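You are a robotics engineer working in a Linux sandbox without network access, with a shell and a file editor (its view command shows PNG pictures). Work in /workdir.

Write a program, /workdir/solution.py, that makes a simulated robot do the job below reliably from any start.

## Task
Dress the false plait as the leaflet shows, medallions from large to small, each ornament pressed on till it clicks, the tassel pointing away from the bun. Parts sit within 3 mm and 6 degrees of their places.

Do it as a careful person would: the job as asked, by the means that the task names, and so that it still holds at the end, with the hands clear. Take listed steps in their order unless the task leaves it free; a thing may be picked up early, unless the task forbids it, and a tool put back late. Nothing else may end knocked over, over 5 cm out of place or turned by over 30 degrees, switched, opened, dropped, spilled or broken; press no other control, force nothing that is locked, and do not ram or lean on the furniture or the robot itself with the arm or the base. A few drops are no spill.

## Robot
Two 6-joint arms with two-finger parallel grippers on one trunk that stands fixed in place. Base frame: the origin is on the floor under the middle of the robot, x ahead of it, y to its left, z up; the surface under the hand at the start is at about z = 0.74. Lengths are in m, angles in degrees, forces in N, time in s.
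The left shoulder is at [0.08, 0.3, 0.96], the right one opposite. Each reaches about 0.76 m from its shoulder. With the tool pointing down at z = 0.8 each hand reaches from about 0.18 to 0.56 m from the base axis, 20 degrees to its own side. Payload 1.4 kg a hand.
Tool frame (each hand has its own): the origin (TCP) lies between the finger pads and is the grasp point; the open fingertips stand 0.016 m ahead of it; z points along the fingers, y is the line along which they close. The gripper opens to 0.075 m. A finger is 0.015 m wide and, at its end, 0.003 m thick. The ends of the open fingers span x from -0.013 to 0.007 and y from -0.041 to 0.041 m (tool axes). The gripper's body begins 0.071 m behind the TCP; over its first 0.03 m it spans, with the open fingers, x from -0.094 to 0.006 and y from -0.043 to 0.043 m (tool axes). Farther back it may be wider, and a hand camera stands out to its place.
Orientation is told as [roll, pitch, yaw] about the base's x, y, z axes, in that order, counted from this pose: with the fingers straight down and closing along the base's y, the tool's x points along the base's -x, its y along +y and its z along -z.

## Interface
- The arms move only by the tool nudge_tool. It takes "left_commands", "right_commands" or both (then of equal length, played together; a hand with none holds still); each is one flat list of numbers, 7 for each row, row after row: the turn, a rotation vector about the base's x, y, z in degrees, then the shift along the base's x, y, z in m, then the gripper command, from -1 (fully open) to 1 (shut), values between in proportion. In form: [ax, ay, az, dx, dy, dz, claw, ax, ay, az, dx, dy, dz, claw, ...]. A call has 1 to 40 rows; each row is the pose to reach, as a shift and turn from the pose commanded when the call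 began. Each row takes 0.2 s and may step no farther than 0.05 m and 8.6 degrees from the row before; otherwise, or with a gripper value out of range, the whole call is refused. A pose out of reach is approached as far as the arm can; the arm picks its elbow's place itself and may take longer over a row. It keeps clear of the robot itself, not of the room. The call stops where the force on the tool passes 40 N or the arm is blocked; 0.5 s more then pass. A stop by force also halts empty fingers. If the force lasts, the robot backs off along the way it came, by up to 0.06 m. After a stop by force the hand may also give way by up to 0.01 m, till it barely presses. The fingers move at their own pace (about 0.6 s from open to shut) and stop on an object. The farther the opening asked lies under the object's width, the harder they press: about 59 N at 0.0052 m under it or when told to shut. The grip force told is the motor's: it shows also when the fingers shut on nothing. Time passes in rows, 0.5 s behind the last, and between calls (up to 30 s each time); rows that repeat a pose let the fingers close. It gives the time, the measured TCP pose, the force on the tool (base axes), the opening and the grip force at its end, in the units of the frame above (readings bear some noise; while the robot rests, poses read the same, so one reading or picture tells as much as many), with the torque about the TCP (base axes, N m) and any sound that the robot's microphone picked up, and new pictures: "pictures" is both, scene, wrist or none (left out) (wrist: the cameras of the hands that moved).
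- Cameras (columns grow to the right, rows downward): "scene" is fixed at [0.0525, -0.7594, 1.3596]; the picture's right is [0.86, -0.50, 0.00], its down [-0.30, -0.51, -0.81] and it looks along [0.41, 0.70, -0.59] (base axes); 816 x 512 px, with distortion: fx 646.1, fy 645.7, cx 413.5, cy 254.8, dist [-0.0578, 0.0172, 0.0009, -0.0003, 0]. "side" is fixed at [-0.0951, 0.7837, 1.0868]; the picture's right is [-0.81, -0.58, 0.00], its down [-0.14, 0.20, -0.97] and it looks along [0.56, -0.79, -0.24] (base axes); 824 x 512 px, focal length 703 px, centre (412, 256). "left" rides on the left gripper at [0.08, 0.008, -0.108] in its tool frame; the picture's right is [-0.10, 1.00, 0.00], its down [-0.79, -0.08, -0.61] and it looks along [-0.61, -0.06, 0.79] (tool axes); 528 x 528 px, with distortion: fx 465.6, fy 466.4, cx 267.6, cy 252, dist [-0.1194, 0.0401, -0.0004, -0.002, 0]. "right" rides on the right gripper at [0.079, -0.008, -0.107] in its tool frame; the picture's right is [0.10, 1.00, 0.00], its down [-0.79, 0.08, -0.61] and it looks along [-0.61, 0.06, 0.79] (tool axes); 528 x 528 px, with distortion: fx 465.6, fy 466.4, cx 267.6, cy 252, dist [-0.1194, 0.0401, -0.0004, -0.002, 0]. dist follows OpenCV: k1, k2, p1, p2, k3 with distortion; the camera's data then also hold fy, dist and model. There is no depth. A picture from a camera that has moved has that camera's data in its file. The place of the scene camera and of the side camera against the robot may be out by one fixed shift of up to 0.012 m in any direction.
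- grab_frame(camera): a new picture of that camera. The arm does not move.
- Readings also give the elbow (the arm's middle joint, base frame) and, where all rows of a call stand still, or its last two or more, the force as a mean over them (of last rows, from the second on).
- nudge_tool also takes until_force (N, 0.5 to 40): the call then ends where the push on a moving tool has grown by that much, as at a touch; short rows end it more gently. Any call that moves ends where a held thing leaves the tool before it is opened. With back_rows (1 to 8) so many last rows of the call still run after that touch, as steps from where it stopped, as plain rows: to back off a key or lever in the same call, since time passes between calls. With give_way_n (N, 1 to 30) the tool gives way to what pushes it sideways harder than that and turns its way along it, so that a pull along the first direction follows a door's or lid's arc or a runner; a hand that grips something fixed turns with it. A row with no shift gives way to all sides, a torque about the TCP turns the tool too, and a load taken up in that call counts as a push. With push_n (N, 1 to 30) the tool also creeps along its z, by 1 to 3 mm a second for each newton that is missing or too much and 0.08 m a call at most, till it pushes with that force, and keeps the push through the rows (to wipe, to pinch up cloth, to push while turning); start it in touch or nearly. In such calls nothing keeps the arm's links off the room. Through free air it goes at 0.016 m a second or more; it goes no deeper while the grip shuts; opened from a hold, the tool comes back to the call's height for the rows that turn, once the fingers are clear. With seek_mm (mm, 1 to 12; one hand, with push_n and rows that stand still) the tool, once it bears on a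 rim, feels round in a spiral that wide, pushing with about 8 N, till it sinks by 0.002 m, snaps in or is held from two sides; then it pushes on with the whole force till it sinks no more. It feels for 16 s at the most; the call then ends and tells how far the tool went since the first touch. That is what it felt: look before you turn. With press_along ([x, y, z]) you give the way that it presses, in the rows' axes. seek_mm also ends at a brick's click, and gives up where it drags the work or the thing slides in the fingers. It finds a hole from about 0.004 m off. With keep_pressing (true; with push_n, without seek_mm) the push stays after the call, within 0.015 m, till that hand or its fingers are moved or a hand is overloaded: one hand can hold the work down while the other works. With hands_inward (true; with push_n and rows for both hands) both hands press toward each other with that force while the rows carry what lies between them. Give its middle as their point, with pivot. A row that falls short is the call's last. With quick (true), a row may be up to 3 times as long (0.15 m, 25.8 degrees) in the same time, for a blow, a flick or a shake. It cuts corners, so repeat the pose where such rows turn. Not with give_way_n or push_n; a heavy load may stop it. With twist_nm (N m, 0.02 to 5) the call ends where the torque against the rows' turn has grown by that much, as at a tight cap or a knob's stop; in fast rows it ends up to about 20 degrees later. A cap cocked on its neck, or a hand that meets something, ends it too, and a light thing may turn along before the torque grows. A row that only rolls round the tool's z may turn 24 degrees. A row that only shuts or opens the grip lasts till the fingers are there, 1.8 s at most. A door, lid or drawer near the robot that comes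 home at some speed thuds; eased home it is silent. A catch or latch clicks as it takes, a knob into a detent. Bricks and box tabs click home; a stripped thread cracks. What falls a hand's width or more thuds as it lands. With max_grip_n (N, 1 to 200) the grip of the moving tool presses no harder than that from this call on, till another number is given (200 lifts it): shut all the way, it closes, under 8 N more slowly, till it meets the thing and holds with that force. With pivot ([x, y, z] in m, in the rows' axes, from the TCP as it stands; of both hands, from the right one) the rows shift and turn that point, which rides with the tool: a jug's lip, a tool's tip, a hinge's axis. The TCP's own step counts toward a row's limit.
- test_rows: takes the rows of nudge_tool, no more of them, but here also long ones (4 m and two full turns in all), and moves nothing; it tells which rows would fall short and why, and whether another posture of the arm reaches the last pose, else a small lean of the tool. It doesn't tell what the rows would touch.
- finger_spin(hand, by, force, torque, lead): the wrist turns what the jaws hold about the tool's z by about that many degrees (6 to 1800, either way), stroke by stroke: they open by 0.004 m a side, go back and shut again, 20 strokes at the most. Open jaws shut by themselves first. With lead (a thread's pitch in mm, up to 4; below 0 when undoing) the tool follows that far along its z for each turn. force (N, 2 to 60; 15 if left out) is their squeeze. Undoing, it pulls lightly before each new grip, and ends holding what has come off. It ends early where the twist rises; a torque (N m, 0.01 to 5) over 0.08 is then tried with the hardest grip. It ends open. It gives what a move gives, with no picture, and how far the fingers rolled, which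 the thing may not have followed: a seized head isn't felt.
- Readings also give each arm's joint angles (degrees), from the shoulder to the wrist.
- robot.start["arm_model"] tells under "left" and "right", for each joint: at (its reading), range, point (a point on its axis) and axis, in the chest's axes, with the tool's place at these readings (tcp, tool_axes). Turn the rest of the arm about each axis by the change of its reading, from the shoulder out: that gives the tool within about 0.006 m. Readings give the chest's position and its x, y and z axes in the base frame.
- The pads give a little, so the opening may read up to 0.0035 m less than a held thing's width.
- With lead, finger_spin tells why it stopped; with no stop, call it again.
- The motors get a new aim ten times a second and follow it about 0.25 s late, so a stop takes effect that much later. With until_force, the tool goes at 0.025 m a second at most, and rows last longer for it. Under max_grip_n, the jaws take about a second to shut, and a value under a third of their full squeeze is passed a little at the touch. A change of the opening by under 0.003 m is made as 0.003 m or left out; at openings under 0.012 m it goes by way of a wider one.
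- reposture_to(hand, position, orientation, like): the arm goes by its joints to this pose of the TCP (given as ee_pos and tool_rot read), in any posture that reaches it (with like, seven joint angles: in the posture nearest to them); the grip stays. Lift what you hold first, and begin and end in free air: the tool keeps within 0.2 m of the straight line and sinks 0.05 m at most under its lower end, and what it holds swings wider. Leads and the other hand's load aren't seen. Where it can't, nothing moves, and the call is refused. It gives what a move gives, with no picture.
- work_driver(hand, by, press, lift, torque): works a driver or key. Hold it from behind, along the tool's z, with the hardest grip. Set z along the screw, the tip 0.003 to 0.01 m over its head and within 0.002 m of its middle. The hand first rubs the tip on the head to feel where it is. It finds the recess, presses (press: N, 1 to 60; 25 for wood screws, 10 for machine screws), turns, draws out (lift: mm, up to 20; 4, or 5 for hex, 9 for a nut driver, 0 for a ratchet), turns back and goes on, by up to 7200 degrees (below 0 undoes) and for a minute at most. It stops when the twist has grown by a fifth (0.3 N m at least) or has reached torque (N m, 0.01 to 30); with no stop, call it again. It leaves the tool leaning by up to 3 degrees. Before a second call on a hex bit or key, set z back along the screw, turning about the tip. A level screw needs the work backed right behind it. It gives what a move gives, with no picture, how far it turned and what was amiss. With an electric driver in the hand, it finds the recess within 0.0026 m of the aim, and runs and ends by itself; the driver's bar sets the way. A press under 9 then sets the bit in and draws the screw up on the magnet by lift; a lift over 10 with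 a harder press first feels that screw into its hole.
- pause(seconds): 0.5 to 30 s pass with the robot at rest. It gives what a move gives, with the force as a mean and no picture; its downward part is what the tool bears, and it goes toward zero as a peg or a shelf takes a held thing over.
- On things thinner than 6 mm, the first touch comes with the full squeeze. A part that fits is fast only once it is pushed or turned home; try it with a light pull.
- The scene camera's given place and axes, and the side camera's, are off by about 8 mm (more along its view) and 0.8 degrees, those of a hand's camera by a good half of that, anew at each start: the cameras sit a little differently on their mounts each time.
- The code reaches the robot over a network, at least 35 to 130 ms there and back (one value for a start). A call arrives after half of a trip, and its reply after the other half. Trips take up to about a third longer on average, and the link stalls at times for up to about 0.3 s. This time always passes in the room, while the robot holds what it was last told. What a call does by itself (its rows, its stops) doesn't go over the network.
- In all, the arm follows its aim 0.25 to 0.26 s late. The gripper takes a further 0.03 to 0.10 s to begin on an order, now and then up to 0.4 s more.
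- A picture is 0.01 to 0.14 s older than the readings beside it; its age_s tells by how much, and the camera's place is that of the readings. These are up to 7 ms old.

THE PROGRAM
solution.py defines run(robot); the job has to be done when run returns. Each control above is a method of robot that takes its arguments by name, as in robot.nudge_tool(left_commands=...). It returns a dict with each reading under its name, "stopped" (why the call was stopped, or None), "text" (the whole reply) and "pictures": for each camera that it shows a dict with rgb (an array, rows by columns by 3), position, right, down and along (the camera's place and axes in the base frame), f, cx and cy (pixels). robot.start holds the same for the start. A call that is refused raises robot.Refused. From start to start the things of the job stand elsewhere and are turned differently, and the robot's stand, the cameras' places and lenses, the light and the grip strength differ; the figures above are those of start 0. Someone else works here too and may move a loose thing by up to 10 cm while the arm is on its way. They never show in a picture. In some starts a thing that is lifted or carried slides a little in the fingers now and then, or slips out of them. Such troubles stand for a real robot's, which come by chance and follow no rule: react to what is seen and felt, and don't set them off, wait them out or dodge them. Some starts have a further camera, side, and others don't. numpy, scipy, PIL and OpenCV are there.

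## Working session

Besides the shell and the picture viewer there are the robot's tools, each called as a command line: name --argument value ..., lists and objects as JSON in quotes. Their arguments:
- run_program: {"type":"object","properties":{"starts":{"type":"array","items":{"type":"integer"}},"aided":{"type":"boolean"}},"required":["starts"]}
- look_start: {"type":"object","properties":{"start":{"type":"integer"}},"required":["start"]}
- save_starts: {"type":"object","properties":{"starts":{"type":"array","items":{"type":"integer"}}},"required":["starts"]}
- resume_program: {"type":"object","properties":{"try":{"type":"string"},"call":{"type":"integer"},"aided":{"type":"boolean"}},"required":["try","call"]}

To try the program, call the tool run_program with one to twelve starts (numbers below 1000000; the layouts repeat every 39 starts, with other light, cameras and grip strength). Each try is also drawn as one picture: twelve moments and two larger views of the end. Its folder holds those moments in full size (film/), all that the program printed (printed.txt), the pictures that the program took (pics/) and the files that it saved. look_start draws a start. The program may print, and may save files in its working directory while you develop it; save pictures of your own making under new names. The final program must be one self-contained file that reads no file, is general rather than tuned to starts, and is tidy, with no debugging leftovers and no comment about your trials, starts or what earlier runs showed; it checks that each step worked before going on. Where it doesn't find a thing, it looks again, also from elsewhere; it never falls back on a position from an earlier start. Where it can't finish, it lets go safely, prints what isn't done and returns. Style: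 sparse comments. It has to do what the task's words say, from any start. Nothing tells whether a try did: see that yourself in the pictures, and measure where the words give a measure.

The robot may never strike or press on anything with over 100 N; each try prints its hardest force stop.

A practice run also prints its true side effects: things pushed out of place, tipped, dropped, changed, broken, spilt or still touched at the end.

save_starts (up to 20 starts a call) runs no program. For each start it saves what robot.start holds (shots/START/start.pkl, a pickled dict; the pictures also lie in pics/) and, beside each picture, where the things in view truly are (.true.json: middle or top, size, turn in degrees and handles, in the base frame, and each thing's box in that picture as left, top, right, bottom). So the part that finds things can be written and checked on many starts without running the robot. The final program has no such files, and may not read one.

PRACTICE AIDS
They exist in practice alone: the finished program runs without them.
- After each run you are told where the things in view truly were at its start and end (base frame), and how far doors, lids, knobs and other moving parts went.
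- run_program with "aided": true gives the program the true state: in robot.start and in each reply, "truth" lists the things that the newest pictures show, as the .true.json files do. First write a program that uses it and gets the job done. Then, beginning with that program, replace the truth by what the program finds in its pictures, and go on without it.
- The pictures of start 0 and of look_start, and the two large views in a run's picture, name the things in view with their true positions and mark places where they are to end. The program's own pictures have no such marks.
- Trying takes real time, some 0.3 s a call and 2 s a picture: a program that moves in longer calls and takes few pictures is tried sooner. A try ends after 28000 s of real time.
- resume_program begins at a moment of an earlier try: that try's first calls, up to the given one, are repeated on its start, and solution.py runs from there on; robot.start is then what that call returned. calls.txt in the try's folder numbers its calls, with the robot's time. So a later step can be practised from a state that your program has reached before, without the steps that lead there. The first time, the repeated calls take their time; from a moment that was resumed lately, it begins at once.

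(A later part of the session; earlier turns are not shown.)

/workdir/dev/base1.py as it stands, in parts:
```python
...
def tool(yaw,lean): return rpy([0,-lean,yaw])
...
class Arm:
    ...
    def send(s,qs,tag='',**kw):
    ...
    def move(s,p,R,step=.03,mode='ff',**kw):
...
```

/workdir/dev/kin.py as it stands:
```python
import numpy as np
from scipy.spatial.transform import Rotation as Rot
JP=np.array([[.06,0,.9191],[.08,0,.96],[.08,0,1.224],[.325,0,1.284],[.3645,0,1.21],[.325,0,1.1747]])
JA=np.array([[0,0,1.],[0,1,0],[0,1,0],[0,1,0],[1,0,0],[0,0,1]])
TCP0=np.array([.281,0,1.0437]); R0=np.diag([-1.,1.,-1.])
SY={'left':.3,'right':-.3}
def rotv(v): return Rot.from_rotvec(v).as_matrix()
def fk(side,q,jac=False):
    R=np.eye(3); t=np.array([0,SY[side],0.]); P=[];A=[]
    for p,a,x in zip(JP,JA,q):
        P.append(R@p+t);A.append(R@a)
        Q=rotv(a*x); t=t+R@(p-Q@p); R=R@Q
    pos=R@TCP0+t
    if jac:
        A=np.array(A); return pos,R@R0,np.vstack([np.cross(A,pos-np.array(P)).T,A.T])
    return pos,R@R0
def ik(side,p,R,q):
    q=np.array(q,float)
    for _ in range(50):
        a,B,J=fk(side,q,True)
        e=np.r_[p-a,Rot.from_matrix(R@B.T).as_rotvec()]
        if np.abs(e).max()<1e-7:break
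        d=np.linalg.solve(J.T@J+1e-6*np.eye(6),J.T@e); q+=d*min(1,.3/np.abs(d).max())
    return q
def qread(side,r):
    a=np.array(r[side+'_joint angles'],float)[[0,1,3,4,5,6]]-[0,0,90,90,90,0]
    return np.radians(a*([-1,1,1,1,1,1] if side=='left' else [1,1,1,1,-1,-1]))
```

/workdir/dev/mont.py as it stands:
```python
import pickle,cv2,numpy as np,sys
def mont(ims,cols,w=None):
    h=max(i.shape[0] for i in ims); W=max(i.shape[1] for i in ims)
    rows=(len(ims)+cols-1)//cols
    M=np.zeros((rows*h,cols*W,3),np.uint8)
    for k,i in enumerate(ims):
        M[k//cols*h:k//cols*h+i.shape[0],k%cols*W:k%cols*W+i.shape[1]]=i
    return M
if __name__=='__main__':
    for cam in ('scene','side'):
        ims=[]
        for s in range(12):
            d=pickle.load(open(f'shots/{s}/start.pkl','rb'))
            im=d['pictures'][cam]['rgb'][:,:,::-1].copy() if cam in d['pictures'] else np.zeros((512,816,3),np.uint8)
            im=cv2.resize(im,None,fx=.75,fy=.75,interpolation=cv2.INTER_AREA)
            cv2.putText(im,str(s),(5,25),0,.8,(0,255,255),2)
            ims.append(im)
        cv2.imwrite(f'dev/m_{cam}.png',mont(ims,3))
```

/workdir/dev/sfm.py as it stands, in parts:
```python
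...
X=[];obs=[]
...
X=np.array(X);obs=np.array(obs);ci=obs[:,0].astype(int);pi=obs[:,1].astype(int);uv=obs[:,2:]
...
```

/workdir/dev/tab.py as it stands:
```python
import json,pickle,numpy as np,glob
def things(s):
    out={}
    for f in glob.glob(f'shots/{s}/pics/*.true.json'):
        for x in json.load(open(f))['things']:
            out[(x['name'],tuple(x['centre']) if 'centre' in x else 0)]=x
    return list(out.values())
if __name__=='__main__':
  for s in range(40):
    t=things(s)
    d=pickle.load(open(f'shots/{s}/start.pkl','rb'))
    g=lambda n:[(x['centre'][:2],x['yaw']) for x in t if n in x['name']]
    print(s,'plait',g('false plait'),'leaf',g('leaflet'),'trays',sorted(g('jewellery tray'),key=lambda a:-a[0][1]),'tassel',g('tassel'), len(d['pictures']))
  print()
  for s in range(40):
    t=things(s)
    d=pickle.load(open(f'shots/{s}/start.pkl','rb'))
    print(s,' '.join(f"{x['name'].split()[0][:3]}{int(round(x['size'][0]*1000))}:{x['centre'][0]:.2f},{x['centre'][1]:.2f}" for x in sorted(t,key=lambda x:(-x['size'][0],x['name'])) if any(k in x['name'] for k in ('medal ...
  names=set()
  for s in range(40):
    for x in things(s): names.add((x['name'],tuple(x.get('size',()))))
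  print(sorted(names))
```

```bash
cd /workdir && python3 dev/sfm.py runs/007_start34 | tail -3; cat /tmp/sfm*.txt | grep med; cat > dev/rect.py <<'E'
import sys,pickle,cv2;sys.path.insert(0,'dev')
from kin import *
from mont import mont
from tab import things
from scipy.optimize import least_squares
np.set_printoptions(precision=2,suppress=True,linewidth=200)
def proj(p,R,C,X):
    P=(X-C)@R; x,y=P[...,0]/P[...,2],P[...,1]/P[...,2]; k1,k2,p1,p2,k3=p['dist']; r=x*x+y*y; s=1+r*(k1+r*k2)
    return np.stack([p['f']*(x*s+2*p1*x*y+p2*(r+2*x*x))+p['cx'],p['fy']*(y*s+p1*(r+2*y*y)+2*p2*x*y)+p['cy']],-1)
def load(d):
    log=[e for e in pickle.load(open(d+'/log.pkl','rb')) if e['r']['pictures']]
    return log,[e['r']['pictures'][e['side']] for e in log],pickle.load(open(d+'/sfm.pkl','rb'))
if __name__=='__main__':
    ims=[]
    for s in (2,13,34):
        log,pics,S=load(f'runs/007_start{s}'); X=S['X']
        im=np.zeros((560,1400,3),np.uint8); x0=np.median(X[:,0])
        for x in X:
            cv2.circle(im,(int((x[0]-x0)*2500+400),int(540-(x[2]-.72)*2500)),1,(255,255,255))
            if x[2]<.8: cv2.circle(im,(int((x[1])*1200+1050),int(540-(x[2]-.72)*2500)),1,(255,255,0))
        ims.append(im[250:])
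    cv2.imwrite('dev/a.png',mont(ims,1))
E
python3 dev/rect.py
```

```text
med 0.2005532102296149 0.8935384046926239
[299. 306. 170. 180. 240. 245. 119.  83. 292. 302. 175. 157. 167. 152. 237. 216. 366. 390. 195. 181. 192. 175. 187. 190. 302. 313. 199. 175. 340. 326. 142. 157.  35.  30. 420. 447. 411. 417. 334.
 337. 268. 265. 399. 377. 380. 427. 371. 395. 324. 357. 402. 407. 398. 446. 442. 412. 347. 309. 388. 338. 322. 347. 399. 405. 398. 422.   0.   0.]
med 0.16701838283601195 0.9424083769633508
med 0.20378662072445808 0.8942002600780234
```

View /workdir/dev/a.png

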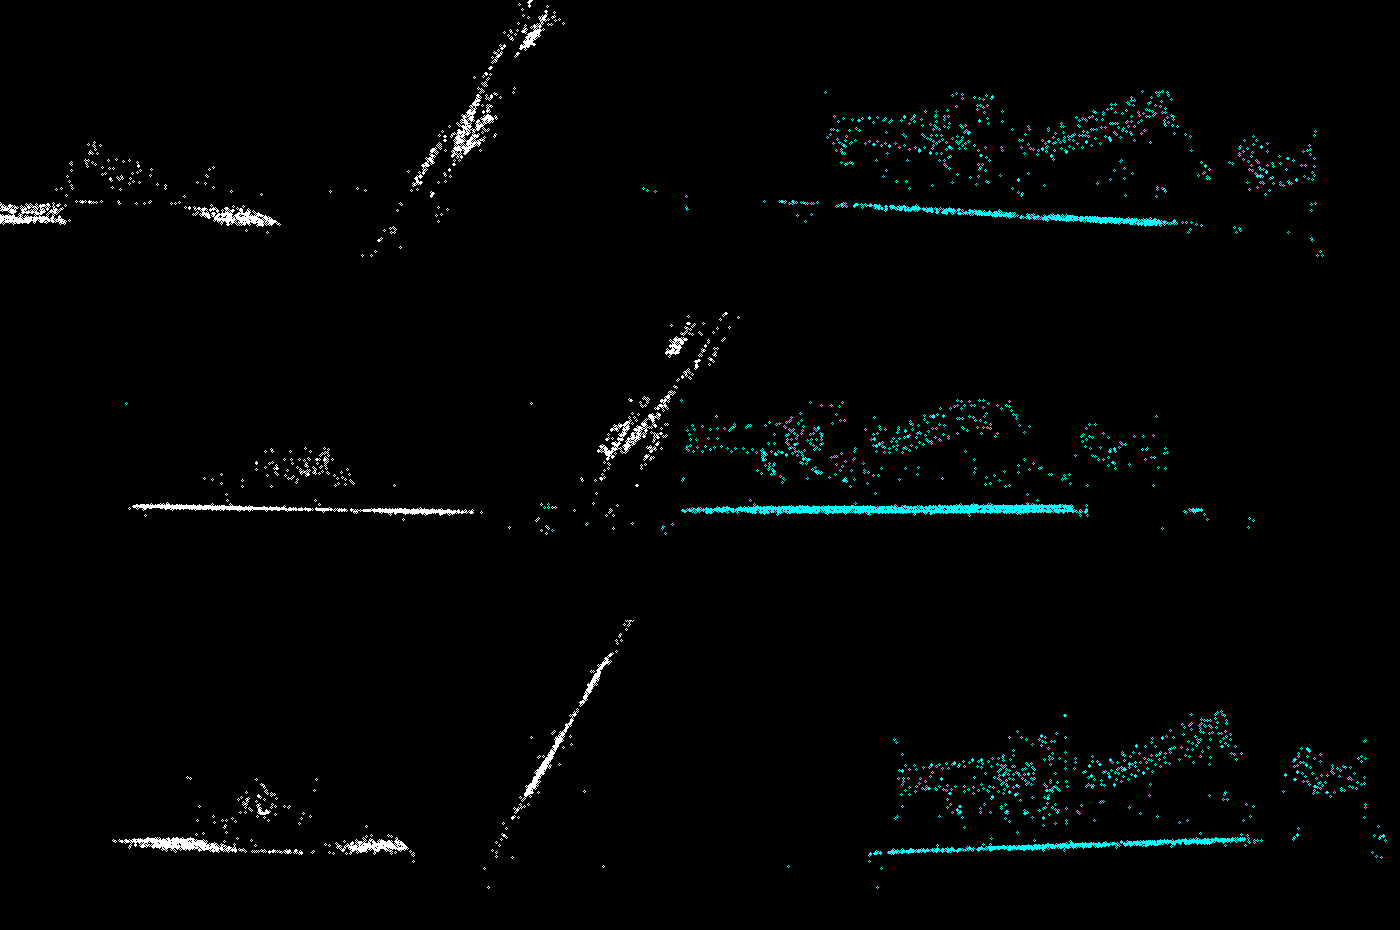

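```bash
cd /workdir && cat > dev/level.py <<'E'
from rect import *
ims=[]
for s in (2,13,34):
    d=f'runs/007_start{s}'
    log,pics,S=load(d); X=S['X']
    pl=[x for x in things(s) if x['name']=='false plait'][0]; c=np.array(pl['centre']);c[2]=0
    rng=np.random.default_rng(0);best=None
    for _ in range(300):
        a,b,e=X[rng.choice(len(X),3,replace=False)]; n=np.cross(b-a,e-a);n/=np.linalg.norm(n)
        if abs(n[2])<.95: continue
        m=abs((X-a)@n)<.0004
        if best is None or m.sum()>best.sum():best=m
    for _ in range(3):
        m=X[best].mean(0); n=np.linalg.svd(X[best]-m,full_matrices=False)[2][2]; n*=np.sign(n[2]); best=abs((X-m)@n)<.0004
    a=np.radians(pl['yaw']); u=np.array([np.cos(a),np.sin(a),0]);u-=n*(n@u);u/=np.linalg.norm(u)
    B=np.array([u,np.cross(n,u),n]).T; c[2]=m[2]; o=c-n*((c-m)@n)
    Rs=B.T@S['Rs']; Cs=(S['Cs']-o)@B; X=(X-o)@B
    for rep in range(3):
        U,V=np.meshgrid(np.arange(-.25,.25,.0003),np.arange(.085,-.085,-.0003)); G=np.stack([U,V,0*U],-1)
        st=[]
        for p,R,C,g in zip(pics,Rs,Cs,S['good']):
            if g<100 or C[2]<.13: continue
            uv=proj(p,R,C,G).astype(np.float32); P=(G-C)@R
            im=cv2.remap(p['rgb'].astype(np.float32),uv[...,0],uv[...,1],cv2.INTER_LINEAR,borderValue=(np.nan,)*3)
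            im[(uv[...,1]>200)&((abs(uv[...,0]-270)>90)|(uv[...,1]>370))|(P[...,2]<np.hypot(P[...,0],P[...,1]))]=np.nan; st.append(im.astype(np.float16))
        st=np.array(st); M=np.nansum(st,0,dtype=np.float32)/np.maximum(1,np.isfinite(st).sum(0))
        sat=M[...,2]/(M[...,0]+1)
        def edge(prof,xs,lo,hi,sg):
            g=sg*np.gradient(cv2.GaussianBlur(prof[:,None],(0,0),1.5)[:,0],xs); k=(xs>lo)&(xs<hi); i=np.argmax(np.where(k,g,-9)); w=g[i-3:i+4].clip(0); return (xs[i-3:i+4]*w).sum()/w.sum()
        B_=M[...,2]
        us=U[0];vs=V[:,0]
        E=np.array([(uu,edge(B_[:,abs(us-uu)<.01].mean(1),vs,.052,.072,-1),edge(B_[:,abs(us-uu)<.01].mean(1),vs,-.072,-.052,1)) for uu in np.arange(-.09,.16,.02)])
        k=np.polyfit(E[:,0],E[:,1:].mean(1),1)
        e0=edge(B_[abs(abs(vs-k[1]+.22*k[0])-.055)<.002].mean(0),us,-.23,-.205,1); e1=edge(B_[abs(vs)<.04].mean(0),us,.205,.23,-1)
        print(s,'width',(E[:,1]-E[:,2]).mean(),'len',e1-e0,k,e0,e1)
        Q=rotv([0,0,k[0]]); o=np.array([(e0+e1)/2,k[1],0]); Rs=Q.T@Rs;Cs=(Cs-o)@Q;X=(X-o)@Q
        if rep==1:break
    S.update(Rp=Rs,Cp=Cs,Xp=X); pickle.dump(S,open(d+'/sfm.pkl','wb'))
    ims.append(M[...,::-1].astype(np.uint8))
cv2.imwrite('dev/a.png',cv2.resize(mont(ims,1),None,fx=.7,fy=.7,interpolation=cv2.INTER_AREA))
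E
python3 dev/level.py
```

```text
2 width 0.12422221306099325 len 0.4498766509927261 [0.   0.01] -0.21969575444737996 0.23018089654534618
2 width 0.12175170931168891 len 0.45029098798252004 [0.01 0.  ] -0.22480380404346004 0.22548718393906
13 width 0.11676913887090591 len 0.4208186635650681 [ 0.01 -0.  ] -0.20557397627290389 0.2152446872921642
13 width 0.11669768666111963 len 0.4216335276937617 [0. 0.] -0.211198481708376 0.21043504598538573
34 width 0.11639366122611959 len 0.43017360926083836 [0. 0.] -0.2139840932564164 0.21618951600442193
34 width 0.11641616520307574 len 0.43001077139771027 [0. 0.] -0.2149833427811699 0.21502742861654034
```

View /workdir/dev/a.png

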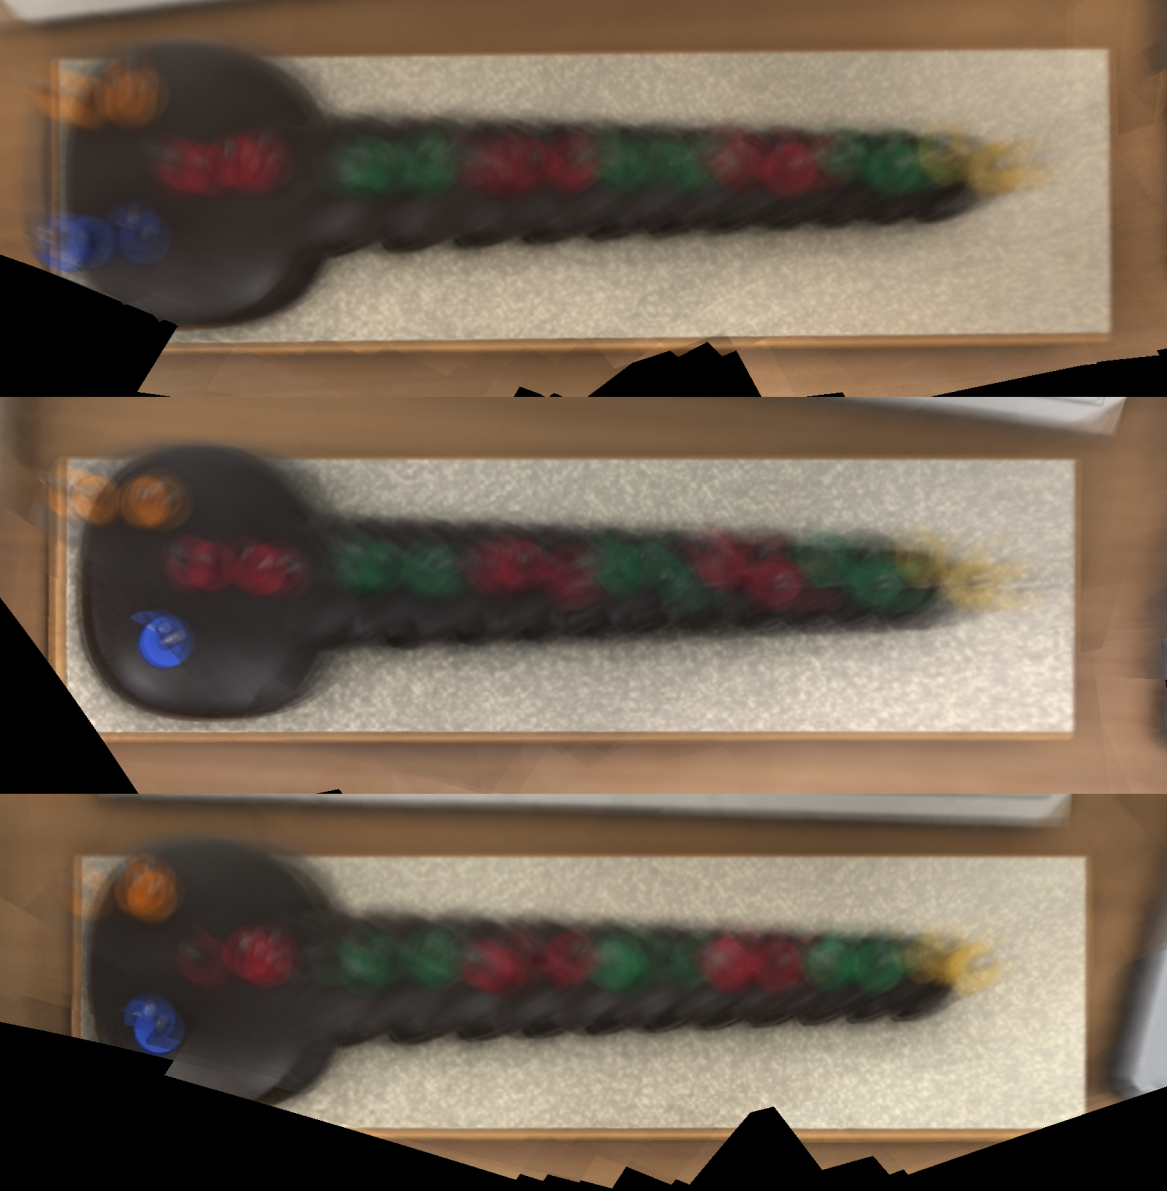

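```bash
cd /workdir && cat > dev/z1.py <<'E'
from rect import *
ims=[]
for s in (2,13,34):
    log,pics,S=load(f'runs/007_start{s}')
    for i in (3,37):
        ims.append(cv2.resize(pics[i]['rgb'][30:260,120:430][::-1,::-1,::-1],None,fx=2.4,fy=2.4,interpolation=cv2.INTER_CUBIC))
cv2.imwrite('dev/a.png',mont(ims,2))
E
python3 dev/z1.py
```

```text
(no output)
```

View /workdir/dev/a.png

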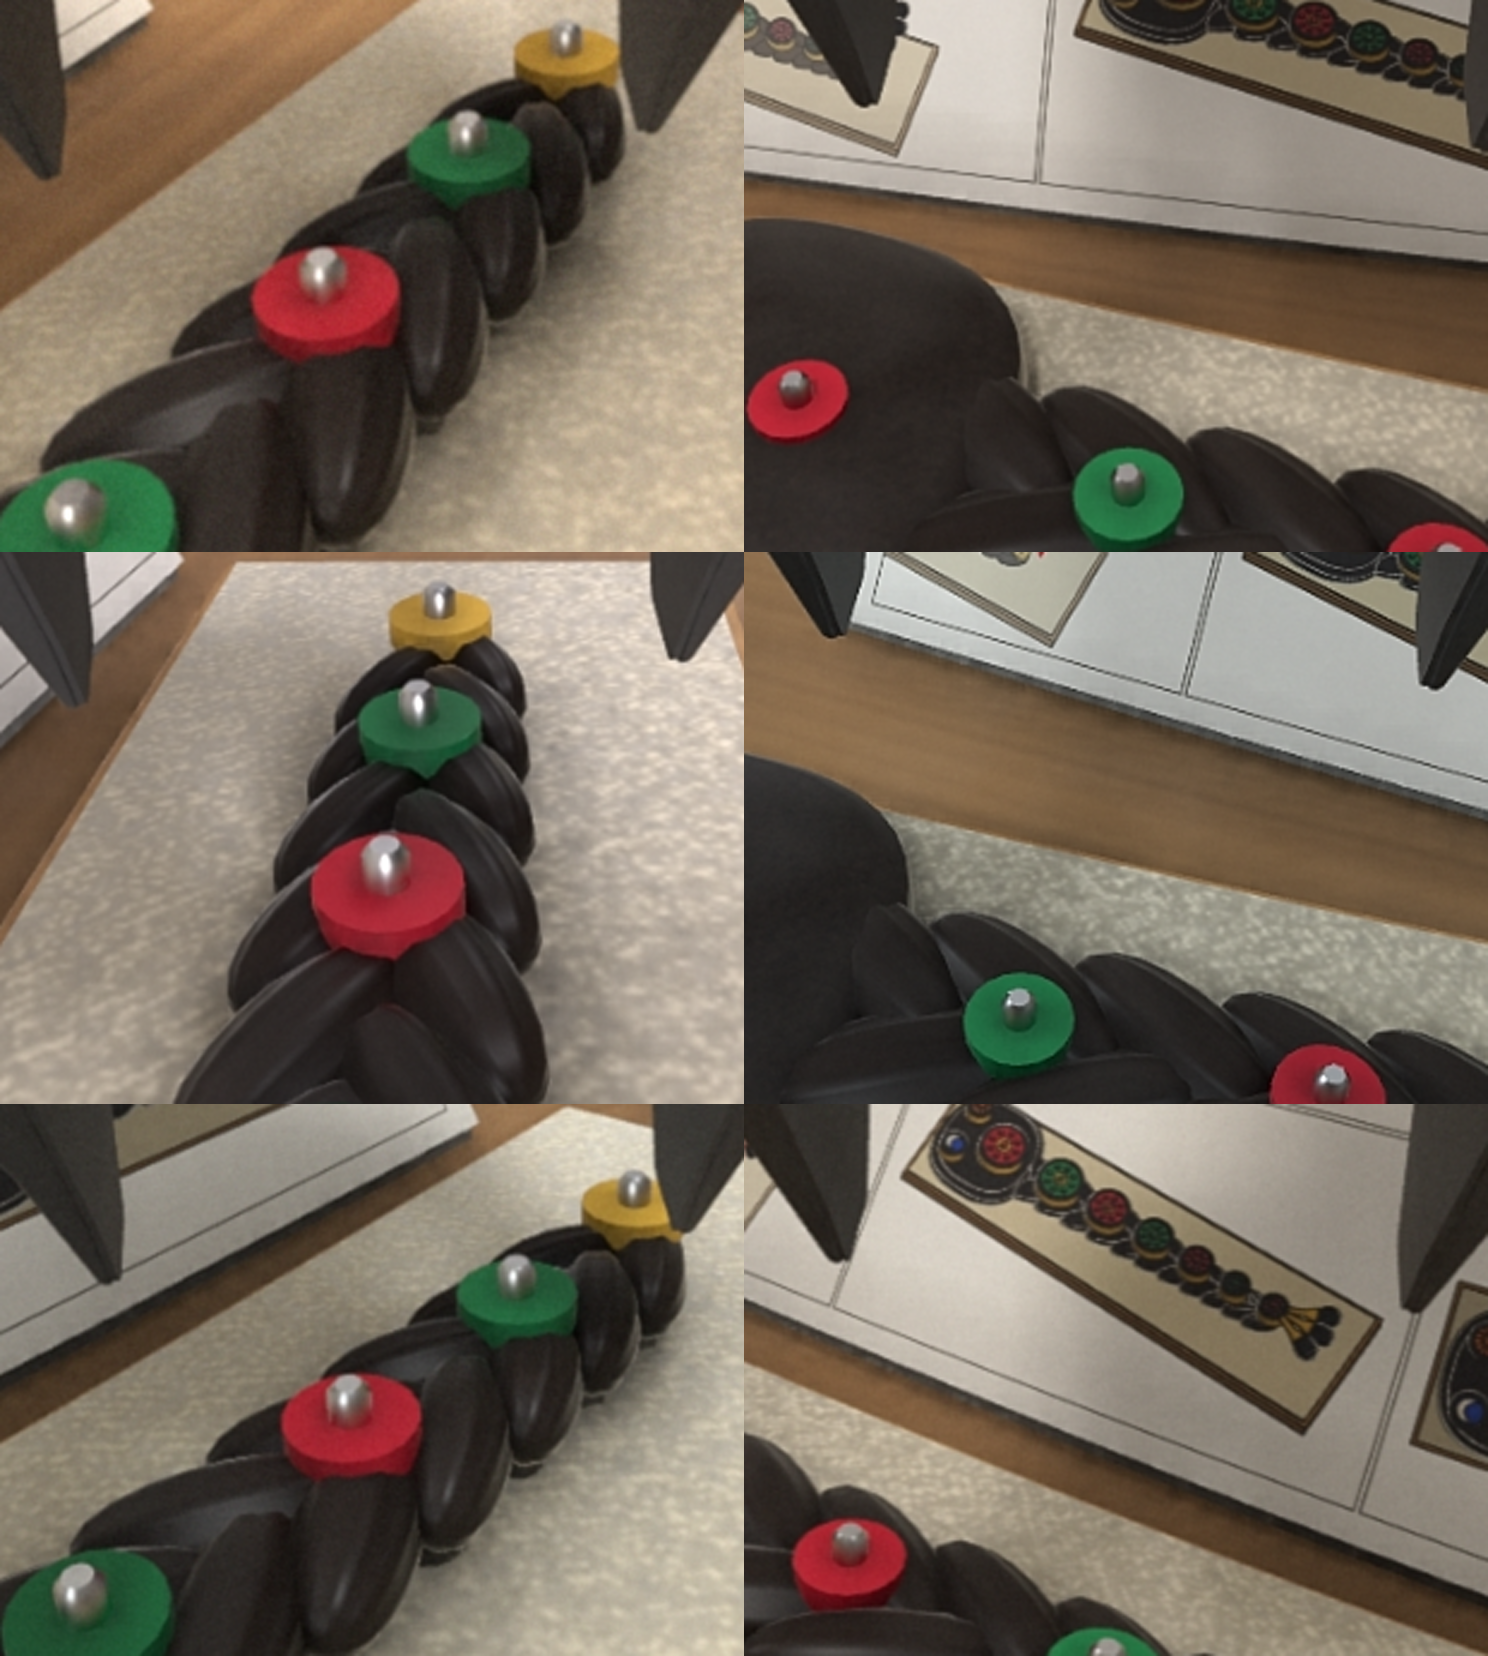

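```bash
cd /workdir && cat > dev/cal.py <<'E'
from rect import *
SC={2:.432/.4503,13:.432/.4265,34:.432/.4300}
def links(side,q):
    R=np.eye(3); t=np.array([0,SY[side],0.]); P=[];A=[]
    for p,a,x in zip(JP,JA,q):
        P.append(R@p+t);A.append(R@a)
        Q=rotv(a*x); t=t+R@(p-Q@p); R=R@Q
    P=np.array(P);A=np.array(A); tcp=R@TCP0+t
    ms=[(1,(P[1]+P[2])/2,1.2),(2,(P[2]+P[3])/2,.9),(3,P[4],.45),(4,P[5],.35),(5,(P[5]*2+tcp)/3,.6)]
    return np.array([sum(m*A[j]@np.cross(c-P[j],[0,0,-9.8]) for k,c,m in ms if k>=j) for j in range(6)])
if __name__=='__main__':
  for s in (2,34,13):
    log,pics,S=load(f'runs/007_start{s}')
    pl=[x for x in things(s) if x['name']=='false plait'][0]
    ok=S['good']>100
    Q=rotv([0,0,np.radians(pl['yaw'])]); o=np.r_[pl['centre'][:2],.75]
    Rt=Q@S['Rp']; Ct=S['Cp']*SC[s]@Q.T+o
    for side in ('left','right'):
        I=[i for i,e in enumerate(log) if e['side']==side and ok[i]]
        dr=Rot.from_matrix(Rt[I]@S['Rr'][I].transpose(0,2,1)).as_rotvec(degrees=True); dc=(Ct[I]-S['Cr'][I])*1e3
        print(s,side,'rot',dr.mean(0),dr.std(0),'pos',dc.mean(0),dc.std(0))
        qs=np.array([log[i]['q'] for i in I]); G=np.array([links(side,q) for q in qs])
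        p0,T0=fk(side,qs[0]); Rm=T0.T@S['Rr'][I[0]]; cm=T0.T@(S['Cr'][I[0]]-p0)
        for mode in (0,1):
            def res(x):
                out=[]
                for q,g,i in zip(qs,G,I):
                    p,T=fk(side,q+x[:6]+mode*x[15:21]*g)
                    Qz=rotv([0,0,x[12]]); 
                    out.append(np.r_[Rot.from_matrix(Qz@Rt[i]@(T@rotv(x[6:9])@Rm).T).as_rotvec(degrees=True)/.2,(o+Qz@(Ct[i]-o)*(1+x[14])+[0,0,x[13]]-p-T@(cm+x[9:12]))/.0007])
                return np.r_[np.ravel(out),x/np.r_[[.04]*6,[.008]*3,[.004]*3,.005,.001,.005,[.003]*3,[.02]*3]]
            r=least_squares(res,np.zeros(21),x_scale=.01); x=r.x; f=r.fun[:-21].reshape(-1,6)
            print('   ',mode,'res',f[:,:3].std(0)*.2,f[:,3:].std(0)*.7,'dq',np.degrees(x[:6]),'cam',np.degrees(x[6:9]),x[9:12]*1e3,'yaw,z,s',np.r_[np.degrees(x[12]),x[13]*1e3,x[14]*100],np.degrees(x[16:20]))
E
python3 dev/cal.py
```

```text
2 left rot [1.25 0.09 0.28] [0.22 0.25 0.1 ] pos [-4.03 -4.86 -3.54] [1.4  1.34 1.43]
    0 res [0.22 0.08 0.1 ] [0.35 0.47 0.32] dq [-0.21  1.14 -0.51  0.37  1.46  0.19] cam [ 0.35 -0.11  0.15] [ 1.76 -5.58 -3.09] yaw,z,s [0.01 0.21 0.51] [0. 0. 0. 0.]
    1 res [0.17 0.07 0.1 ] [0.24 0.5  0.38] dq [-0.24  0.5  -1.11  0.18  1.39  0.13] cam [ 0.3  -0.07  0.15] [ 2.   -5.36 -1.4 ] yaw,z,s [-0.08  0.32  0.42] [0.04 0.12 0.55 0.32]
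2 right rot [ 3.5  -1.57 -1.45] [0.25 0.51 0.3 ] pos [ -8.62   9.81 -10.34] [2.09 1.06 1.39]
    0 res [0.22 0.18 0.09] [1.   1.02 1.31] dq [ 0.78 -1.03  2.64 -3.97  0.59 -3.19] cam [-0.12 -0.59  0.08] [5.05 1.43 4.95] yaw,z,s [-0.37 -1.82 -0.42] [0. 0. 0. 0.]
    1 res [0.2  0.19 0.09] [0.63 0.9  0.6 ] dq [ 0.83 -4.26  2.7  -3.91  0.47 -3.  ] cam [-0.25 -0.24  0.07] [ 5.27  1.44 10.03] yaw,z,s [-0.11  0.27 -0.69] [0.24 0.01 0.91 0.95]
34 left rot [-0.27 -0.44 -0.59] [0.24 0.19 0.1 ] pos [-6.48  3.96  1.25] [0.8  1.   0.98]
    0 res [0.27 0.12 0.1 ] [0.63 0.76 0.7 ] dq [ 0.13  0.32  0.8  -1.65 -0.48 -0.34] cam [-0.21  0.08  0.03] [ 4.74 -0.19 -7.98] yaw,z,s [ 0.3  -0.66 -0.95] [0. 0. 0. 0.]
    1 res [0.2  0.16 0.09] [0.44 0.68 0.24] dq [ 0.11 -2.03  0.35 -1.73 -0.42 -0.32] cam [-0.19  0.29  0.03] [ 4.53 -0.23 -4.62] yaw,z,s [ 0.32  0.3  -1.01] [0.15 0.18 0.35 1.37]
34 right rot [-3.36 -0.82 -0.8 ] [0.1  0.28 0.23] pos [-4.1   3.37  5.15] [1.07 0.91 1.46]
    0 res [0.09 0.06 0.07] [0.54 0.34 0.48] dq [ 0.75  0.83 -0.55  0.62 -3.1   0.35] cam [ 0.4   0.17 -0.05] [ -3.11   1.51 -10.42] yaw,z,s [0.35 0.75 0.74] [0. 0. 0. 0.]
    1 res [0.09 0.05 0.07] [0.48 0.33 0.47] dq [ 0.77  1.08 -1.54  0.45 -3.05  0.4 ] cam [ 0.42  0.14 -0.05] [-2.92  1.27 -9.65] yaw,z,s [0.43 0.44 0.62] [-0.02  0.16  0.35 -0.01]
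13 left rot [-0.26  0.18 -1.17] [0.25 0.45 0.09] pos [-1.01  7.95 -4.65] [0.99 1.27 1.  ]
    0 res [0.19 0.18 0.09] [0.81 0.63 0.7 ] dq [ 0.31 -0.11  1.85 -2.17 -0.82 -0.77] cam [-0.14  0.45  0.01] [ 2.35  0.75 -1.33] yaw,z,s [ 0.52 -0.81 -0.72] [0. 0. 0. 0.]
    1 res [0.1  0.14 0.09] [0.52 0.42 0.46] dq [ 0.33 -1.71  1.48 -1.74 -0.73 -0.78] cam [-0.07  0.58  0.02] [2.47 0.36 1.39] yaw,z,s [ 0.51  0.44 -0.92] [0.11 0.08 0.11 1.09]
13 right rot [-1.55 -2.    0.18] [0.28 0.27 0.25] pos [-4.78  3.38 -7.37] [0.76 1.19 0.73]
    0 res [0.16 0.05 0.11] [0.42 0.35 0.22] dq [ 1.68  0.13  0.2  -1.42 -2.01  0.73] cam [ 0.39  0.1  -0.05] [5.05 0.29 2.1 ] yaw,z,s [ 1.2   1.54 -0.57] [0. 0. 0. 0.]
    1 res [0.14 0.04 0.11] [0.39 0.35 0.26] dq [ 1.69 -0.2  -0.01 -1.47 -2.04  0.75] cam [ 0.37  0.07 -0.05] [5.18 0.29 3.08] yaw,z,s [ 1.24  1.33 -0.61] [0.04 0.03 0.33 0.67]
```

```bash
cd /workdir
cat > dev/padmodel.py <<'E'
from rect import *
from cal import SC
np.set_printoptions(precision=2,suppress=True,linewidth=200)
P0=np.array([[-.148,0,.022],[-.186,-.028,.022],[-.186,.028,.022],[-.081,0,.018],[-.027,0,.018],[.023,0,.018],[.069,0,.018],[.11,0,.018],[.148,0,.018]])
COL='rbogrgrgy'
CH={'r':[1,-1,0],'g':[-1,1,0],'b':[-1,0,1],'o':[1,0,-1],'y':[.5,.5,-1]}
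def samp(im,uv): 
    u=uv.astype(np.float32); return cv2.remap(im,u[...,0],u[...,1],cv2.INTER_LINEAR,borderValue=(np.nan,)*3)
def edges(p,R,C,X,N,ch,half):
    a=proj(p,R,C,X); T=proj(p,R,C,X+np.cross([0,0,1],N)*1e-4)-a; n=np.c_[T[:,1],-T[:,0]]; n/=np.linalg.norm(n,axis=1)[:,None]
    n*=np.sign(((proj(p,R,C,X+N*1e-4)-a)*n).sum(1))[:,None]
    t=np.arange(-half,half+.01,.25); S=samp(p['im'],a[:,None]+n[:,None]*t[:,None])@np.array(ch,np.float32)
    g=cv2.GaussianBlur(-np.gradient(S,axis=1),(13,1),2.5); ok=np.isfinite(g).all(1); g=np.nan_to_num(g); k=g.argmax(1); ok&=(g.max(1)>2)&(k>2)&(k<len(t)-3)
    w=np.clip(g-.6*g.max(1)[:,None],0,None)*(abs(t-t[k][:,None])<2); tt=(w*t).sum(1)/(w.sum(1)+1e-9)
    return ok,a+n*tt[:,None],n
for s in (2,34,13):
    log,pics,S=load(f'runs/007_start{s}'); Rs=S['Rp'];Cs=S['Cp']*SC[s]
    for p in pics: p['im']=p['rgb'].astype(np.float32)
    out=[]
    for k in range(9):
        x=np.r_[P0[k],.009,.003]
        for half in (12,8,5,3,3):
            ob=[]
            for p,R,C,g in zip(pics,Rs,Cs,S['good']):
                P=(x[:3]-C)@R
                if g<100 or P[2]<1.3*np.hypot(*P[:2]) or proj(p,R,C,x[:3])[1]>190: continue
                a0=np.arctan2(*(x[:2]-C[:2])[::-1])
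                for inner,A in ((0,np.radians(np.r_[-85:-24:10,25:86:10])),(1,np.radians(np.r_[110:251:20]))):
                    if inner and half>5: continue
                    N=np.c_[np.cos(A+a0),np.sin(A+a0),0*A]
                    ok,uv,n=edges(p,R,C,x[:3]+N*x[3+inner],N*(1-2*inner),CH[COL[k]],half)
                    ob.append((p,R,C,N[ok],uv[ok],n[ok],inner))
            f=lambda y:np.r_[np.concatenate([((proj(p,R,C,y[:3]+N*y[3+i])-uv)*n).sum(1) for p,R,C,N,uv,n,i in ob]),(y-x)*100]
            r=least_squares(f,x,loss='cauchy',f_scale=half/8,x_scale=.001); x=r.x
        out.append(np.r_[x*1e3,np.median(abs(r.fun)),len(r.fun)])
    print(s);print(np.array(out))
E
python3 dev/padmodel.py
```

```text
2
[[-141.4     0.22   18.85    9.55    2.7     0.11  570.  ]
 [-186.46  -25.91   18.9     9.59    2.59    0.1   246.  ]
 [-186.5    26.29   18.72    9.57    2.59    0.15  420.  ]
 [ -74.3     0.25   18.82    9.53    2.67    0.12  678.  ]
 [ -20.28    0.28   18.81    9.55    2.69    0.13  627.  ]
 [  28.71    0.31   18.77    9.53    2.63    0.14  587.  ]
 [  72.72    0.28   18.81    9.55    2.67    0.15  611.  ]
 [ 111.71    0.25   18.73    9.56    2.62    0.17  472.  ]
 [ 148.63    0.41   18.66    9.5     2.66    0.16  312.  ]]
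34
[[-141.89    0.25   18.77    9.57    2.66    0.1   310.  ]
 [-187.1   -25.86   18.92    9.56    1.33    0.11  102.  ]
 [-187.05   26.32   18.75    9.57    2.69    0.1   225.  ]
 [ -74.66    0.22   18.79    9.54    2.62    0.14  583.  ]
 [ -20.57    0.23   18.84    9.55    2.71    0.14  656.  ]
 [  28.44    0.28   18.79    9.54    2.67    0.15  881.  ]
 [  72.5     0.24   18.79    9.58    2.68    0.17  855.  ]
 [ 111.51    0.24   18.69    9.6     2.52    0.18  711.  ]
 [ 148.47    0.21   18.83    9.45    2.72    0.16  444.  ]]
13
[[-148.42    0.3    19.02    9.64    2.79    0.15  432.  ]
 [-206.57  -34.42   14.2    19.88    3.      0.      5.  ]
 [-194.02   26.66   18.95    9.67    2.82    0.12  353.  ]
 [ -80.52    0.34   19.01    9.63    2.76    0.15  518.  ]
 [ -25.86    0.37   19.      9.65    2.77    0.16  608.  ]
 [  23.76    0.37   18.95    9.64    2.69    0.15  472.  ]
 [  68.3     0.31   18.99    9.65    2.77    0.15  629.  ]
 [ 107.79    0.29   18.97    9.65    2.75    0.13  499.  ]
 [ 145.22    0.31   19.02    9.6     2.77    0.15  361.  ]]
```

```bash
cd /workdir
cat > dev/vis0.py <<'E'
import numpy as np, cv2
from scipy.spatial.transform import Rotation as Rot
from scipy.optimize import least_squares
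from scipy.ndimage import maximum_filter
def rotv(v): return Rot.from_rotvec(v).as_matrix()
def circle(a): return np.stack([np.cos(a),np.sin(a),0*a],-1)
class View:
    def __init__(s,pic,axes=None,origin=None):
        s.rgb=pic['rgb'].astype(np.float32); s.pic=pic
        s.axes=Rot.from_matrix(np.array([pic['right'],pic['down'],pic['along']]).T).as_matrix() if axes is None else axes
        s.origin=np.array(pic['position']) if origin is None else origin
        s.f=np.array([pic['f'],pic.get('fy',pic['f'])]); s.c=np.array([pic['cx'],pic['cy']]); s.dist=np.array(pic.get('dist',np.zeros(5)),float)
    def project(s,X):
        P=(X-s.origin)@s.axes; z=np.maximum(P[...,2],1e-3); x,y=P[...,0]/z,P[...,1]/z; k1,k2,p1,p2,k3=s.dist
        r=np.minimum(x*x+y*y,2); k=1+r*(k1+r*(k2+r*k3))
        return np.stack([x*k+2*p1*x*y+p2*(r+2*x*x),y*k+p1*(r+2*y*y)+2*p2*x*y],-1)*s.f+s.c
    def rays(s,uv):
        K=np.array([[s.f[0],0,s.c[0]],[0,s.f[1],s.c[1]],[0,0,1]])
        u=cv2.undistortPoints(np.array(uv,float).reshape(-1,1,2),K,s.dist)[:,0]
        return np.c_[u,np.ones(len(u))]@s.axes.T
    def at(s,uv):
        u=np.clip(uv,-9,9999).astype(np.float32)
        return cv2.remap(s.rgb,u[...,0],u[...,1],cv2.INTER_LINEAR,borderValue=(np.nan,)*3)
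    def sample(s,X): return s.at(s.project(X))
CELL=.0007
def white(c): return np.log(c.min(-1)+25)
def ring_candidates(v,z,centre,half):
    g=np.arange(-half,half,CELL); G=np.stack(np.broadcast_arrays(centre[0]+g[:,None],centre[1]+g,z),-1)
    top=v.sample(G); W=white(top); ok=np.isfinite(W); W=np.nan_to_num(W)
    a=np.linspace(0,2*np.pi,24,endpoint=False)
    W=cv2.GaussianBlur(W,(0,0),1.); 
    sh=lambda M,d:cv2.warpAffine(M,np.float32([[1,0,-d[1]],[0,1,-d[0]]]),M.shape[::-1],flags=cv2.INTER_NEAREST)
    chroma=np.nan_to_num(np.log((top.max(-1)+25)/(top.min(-1)+25)))
    radii=np.arange(.009,.026,.0008); S=np.zeros((len(radii),)+W.shape,np.float32)
    for d in circle(a):
        inner=W-sh(W,-d*.0028/CELL); outer=W-sh(W,d*.0022/CELL)
        E=np.clip(np.minimum(np.minimum(inner,2*outer+.15),sh(chroma,-d*.0028/CELL)-chroma),0,.3)/.3
        for k,r in enumerate(radii): S[k]+=sh(E,d*r/CELL)
    S/=len(a); B=S.max(0)
    return [(B[i,j],G[i,j],radii[S[:,i,j].argmax()]) for i,j in np.argwhere((B==maximum_filter(B,25))&(B>.3))]
def ring_points(v,c,Q,r,half):
    a=np.linspace(0,2*np.pi,192,endpoint=False); t=np.arange(-half-.002,half+.00201,.0002)
    D=circle(a)@Q.T
    W=v.sample(c+D[:,None]*(r+t)[:,None]).min(-1)
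    W=W.reshape(48,4,-1).mean(1); D=circle(a.reshape(48,4).mean(1))@Q.T
    W=cv2.GaussianBlur(W,(13,1),2.)
    E=W[:,10:-10]-(W[:,:-20]+W[:,20:])/2; t=t[10:-10]
    ok=np.isfinite(E).all(1); E=np.nan_to_num(E); k=E.argmax(1); pk=E.max(1)
    ok&=(pk>.35*np.percentile(pk,75))&(k>0)&(k<len(t)-1)
    w=np.clip(E-.6*pk[:,None],0,None)*(abs(t-t[k][:,None])<.0015); tt=(w*t).sum(1)/(w.sum(1)+1e-9)
    return (c+D*(r+tt)[:,None]-v.origin)[ok]
def fit_ring(v,c,r,Q=np.eye(3),tilt=.1):
    x=np.r_[c,0,0]
    for half in (.003,.002,.0015):
        rays=ring_points(v,x[:3],rotv(np.r_[x[3:],0])@Q,r,half)
        if len(rays)<12: return None
        def f(x):
            n=rotv(np.r_[x[3:],0])@Q[:,2]; d=x[:3]-v.origin
            return np.r_[(np.linalg.norm(rays*((d@n)/(rays@n))[:,None]-d,axis=1)-r)/.0003,x[3:]/tilt*.5]
        res=least_squares(f,x,loss='cauchy',x_scale=[.001]*3+[.05]*2); x=res.x
    return x[:3],rotv(np.r_[x[3:],0])@Q,(abs(res.fun[:-2])<1.5).sum()/48,np.median(abs(res.fun[:-2]))*.3
E
cat > dev/t1.py <<'E'
import sys,pickle,time;sys.path.insert(0,'dev')
from vis0 import *
from tab import things
np.set_printoptions(precision=2,suppress=True,linewidth=200)
out=[];fp=[];t0=time.time()
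for s in range(40):
    d=pickle.load(open(f'shots/{s}/start.pkl','rb'))
    T=[]
    for x in things(s):
        if any(k in x['name'] for k in ('medallion','ornament','head','tassel')):
            c=np.array(x['centre']);c[2]=.755
            if 'tassel' in x['name']: c-=.021*circle(np.radians(x['yaw']))
            T.append((x['name'][:3]+str(round(x['size'][0]*1000)),c,x['yaw']))
    for side in ('left','right'):
        v=View(d['pictures'][side]); got=[]
        for sc,c,r in ring_candidates(v,.755,v.origin+[.2,0,0],.22):
            f=fit_ring(v,c,r)
            if f is None: continue
            n,tc,yaw=min(T,key=lambda t:np.linalg.norm(t[1]-c))
            a=np.linspace(0,2*np.pi,256,endpoint=False)
            col=np.nanmedian(v.sample(f[0]+(circle(a)@f[1].T)[:,None]*np.linspace(.5*r,r-.0028,6)[:,None]).reshape(-1,3),0)
            W=np.nan_to_num(v.sample(f[0]+(circle(a)@f[1].T)[:,None]*np.array([r-.0007,r,r+.0007])[:,None]).min(-1).mean(1)); F=abs(np.fft.rfft(W)); N=F[15:60].argmax()+15
            e=dict(s=s,side=side,n=n,tc=tc,yaw=yaw,sc=sc,c=f[0],Q=f[1],r=r*(.755-v.origin[2])/(f[0][2]-v.origin[2]),r0=r,cov=f[2],res=f[3],col=col,N=N,dist=np.linalg.norm(c-v.origin))
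            (got if np.linalg.norm(tc-c)<.035 else fp).append(e)
        out+=got
print(time.time()-t0)
pickle.dump((out,fp),open('dev/t1.pkl','wb'))
for n in sorted({e['n'] for e in out}):
    L=[e for e in out if e['n']==n]; P=lambda k:np.percentile([e[k] for e in L],[0,10,50,90,100])
    hsv=np.array([cv2.cvtColor(e['col'][None,None].astype(np.float32),cv2.COLOR_RGB2HSV)[0,0] for e in L]); hsv[:,0]=(hsv[:,0]+60)%360-60
    print(n,len(L),'sc',P('sc'),'r',P('r')*1e3,'cov',P('cov'),'N',P('N'),'\n     hue',np.percentile(hsv[:,0],[0,10,50,90,100]),np.percentile(hsv[:,1],[0,10,50,90,100]),P('res'))
print(len(fp),[(e['s'],e['side'],round(float(e['sc']),2),round(float(e['cov']),2),int(e['N'])) for e in fp if e['cov']>.55])
E
python3 dev/t1.py 2>&1 | tail -30
```

```text
numpy/lib/_nanfunctions_impl.py:1216: RuntimeWarning: All-NaN slice encountered
  return fnb._ureduce(a, func=_nanmedian, keepdims=keepdims,
/workdir/dev/t1.py:23: RuntimeWarning: divide by zero encountered in scalar divide
  e=dict(s=s,side=side,n=n,tc=tc,yaw=yaw,sc=sc,c=f[0],Q=f[1],r=r*(.755-v.origin[2])/(f[0][2]-v.origin[2]),r0=r,cov=f[2],res=f[3],col=col,N=N,dist=np.linalg.norm(c-v.origin))
numpy/lib/_function_base_impl.py:4673: RuntimeWarning: invalid value encountered in multiply
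  lerp_interpolation = asanyarray(add(a, diff_b_a * t, out=out))
54.74411177635193
lar41 18 sc [0.41 0.7  0.97 1.   1.  ] r [12.56 17.45 17.77 18.45 18.71] cov [0.4  0.79 0.99 1.   1.  ] N [16.  28.3 31.  31.  31. ] 
     hue [-0.42  3.4   6.72  9.35 10.42] [0.61 0.64 0.68 0.7  0.7 ] [0.04 0.06 0.09 0.11 0.21]
lar46 19 sc [0.3  0.34 0.39 0.73 0.82] r [  nan 10.61 20.02 21.09 21.24] cov [0.44 0.53 0.85 1.   1.  ] N [15. 16. 35. 35. 36.] 
     hue [nan nan nan nan nan] [nan nan nan nan nan] [0.   0.06 0.08 0.12 0.18]
lar50 54 sc [0.34 0.37 0.87 0.98 1.  ] r [10.74 12.44 22.18 23.24 24.72] cov [0.27 0.4  0.98 1.   1.  ] N [15.  18.3 38.  38.  39. ] 
     hue [-5.41 -0.89  2.53  4.42  6.1 ] [0.6  0.66 0.69 0.72 0.73] [0.03 0.04 0.07 0.22 0.38]
med36 38 sc [0.31 0.44 0.71 0.87 0.95] r [13.47 14.43 15.35 15.93 16.18] cov [0.52 0.78 0.98 1.   1.  ] N [21. 27. 27. 27. 27.] 
     hue [ 38.95  98.1  110.96 119.29 125.65] [0.36 0.41 0.43 0.45 0.74] [0.04 0.05 0.07 0.11 0.24]
moo29 36 sc [0.31 0.51 0.68 0.73 0.95] r [ 7.41  7.71  8.49 11.81 12.09] cov [0.5  0.6  0.65 0.96 1.  ] N [15. 15. 17. 22. 22.] 
     hue [ 38.58 226.52 228.35 230.98 233.6 ] [0.2  0.33 0.58 0.63 0.73] [0.04 0.08 0.17 0.21 0.25]
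pla68 68 sc [0.3  0.34 1.   1.   1.  ] r [ 8.28 10.   10.48 13.67 25.49] cov [0.23 0.33 1.   1.   1.  ] N [15. 16. 20. 20. 20.] 
     hue [ 8.65 16.24 18.8  38.93 56.83] [0.25 0.62 0.71 0.74 0.77] [0.04 0.04 0.07 0.27 0.41]
sma26 28 sc [0.33 0.36 0.68 0.93 0.94] r [ 8.21  9.8  10.37 11.02 19.27] cov [0.46 0.55 0.98 1.   1.  ] N [15.  16.7 20.  20.  35. ] 
     hue [ 37.23  41.12  64.26  70.38 117.83] [0.42 0.46 0.53 0.71 0.78] [0.04 0.05 0.09 0.16 0.23]
sma31 33 sc [0.31 0.41 0.89 1.   1.  ] r [10.05 12.05 12.91 13.26 31.83] cov [0.27 0.49 0.94 1.   1.  ] N [15.  17.6 23.  23.  24. ] 
     hue [ 3.73  4.38  7.76 31.14 42.09] [0.15 0.38 0.68 0.71 0.82] [0.04 0.05 0.07 0.11 0.21]
sun29 21 sc [0.58 0.91 1.   1.   1.  ] r [11.26 11.5  11.98 12.29 12.31] cov [0.73 0.92 1.   1.   1.  ] N [22. 22. 22. 22. 22.] 
     hue [28.57 28.85 30.28 33.02 39.25] [0.53 0.69 0.77 0.8  0.84] [0.03 0.04 0.06 0.09 0.11]
51 [(0, 'left', 0.31, 1.0, 17), (1, 'right', 0.42, 1.0, 20), (2, 'left', 0.3, 1.0, 15), (4, 'right', 1.0, 0.98, 20), (4, 'right', 0.87, 0.98, 38), (4, 'right', 0.78, 0.85, 27), (6, 'right', 0.33, 1.0, 38), (8, 'right', 0.39, 0.6, 18), (8, 'right', 0.38, 0.73, 19), (14, 'left', 0.35, 0.9, 17), (22, 'left', 0.32, 1.0, 31), (24, 'left', 0.33, 0.62, 20), (24, 'left', 0.33, 0.65, 21), (25, 'left', 0.4, 1.0, 20), (28, 'left', 0.88, 0.96, 31), (30, 'left', 0.32, 0.69, 22), (32, 'left', 0.37, 0.9, 35), (32, 'right', 0.49, 0.65, 15), (34, 'right', 0.41, 0.6, 16), (35, 'right', 0.32, 0.56, 22), (37, 'right', 0.31, 0.56, 22), (38, 'left', 0.33, 0.96, 19)]
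```

```bash
cd /workdir
cat dev/kin.py dev/base1.py > solution.py; cat >> solution.py <<'E'
def run(robot):
    log=[]
    try: go(robot,log)
    finally: pickle.dump(log,open('log.pkl','wb'))
def go(robot,log):
    for side in ('left','right'):
        A=Arm(robot,side,log)
        if log: A.r=log[-1]['r']
        A.move([.42,SY[side]*1.2,1.0],tool(0,55))
        for c in (-1,-.33,.33,1):
            A.claw=c; A.send([A.qt]*3,pictures='both' if c==-1 else 'wrist'); print(A.r[side+'_finger_gap'],A.r[side+'_grip_force'],A.r['time_s'])
        A.claw=-1
        A.move([.38,SY[side],.92],tool(0,0),pictures='scene')
        if side=='left':
          for p,y,l in [((x,.3,z),0,l) for l in (0,15,30) for z in (.76,.82) for x in (.22,.26,.30,.34)]+[((x,0,.78),y,20) for y in (0,-45) for x in (.22,.26,.3)]+[((.68,.3,.76),0,30),((.66,.3,.76),0,30),((.72,.3,.76),0,40),((.70,.3,.76),0,40)]:
            r=robot.test_rows(left_commands=[*Rot.from_matrix(tool(y,l)@A.cR.T).as_rotvec(degrees=True),*(np.array(p)-A.cp),-1])
            print(p,y,l,r['text'][:150])
E
```

```text
(no output)
```

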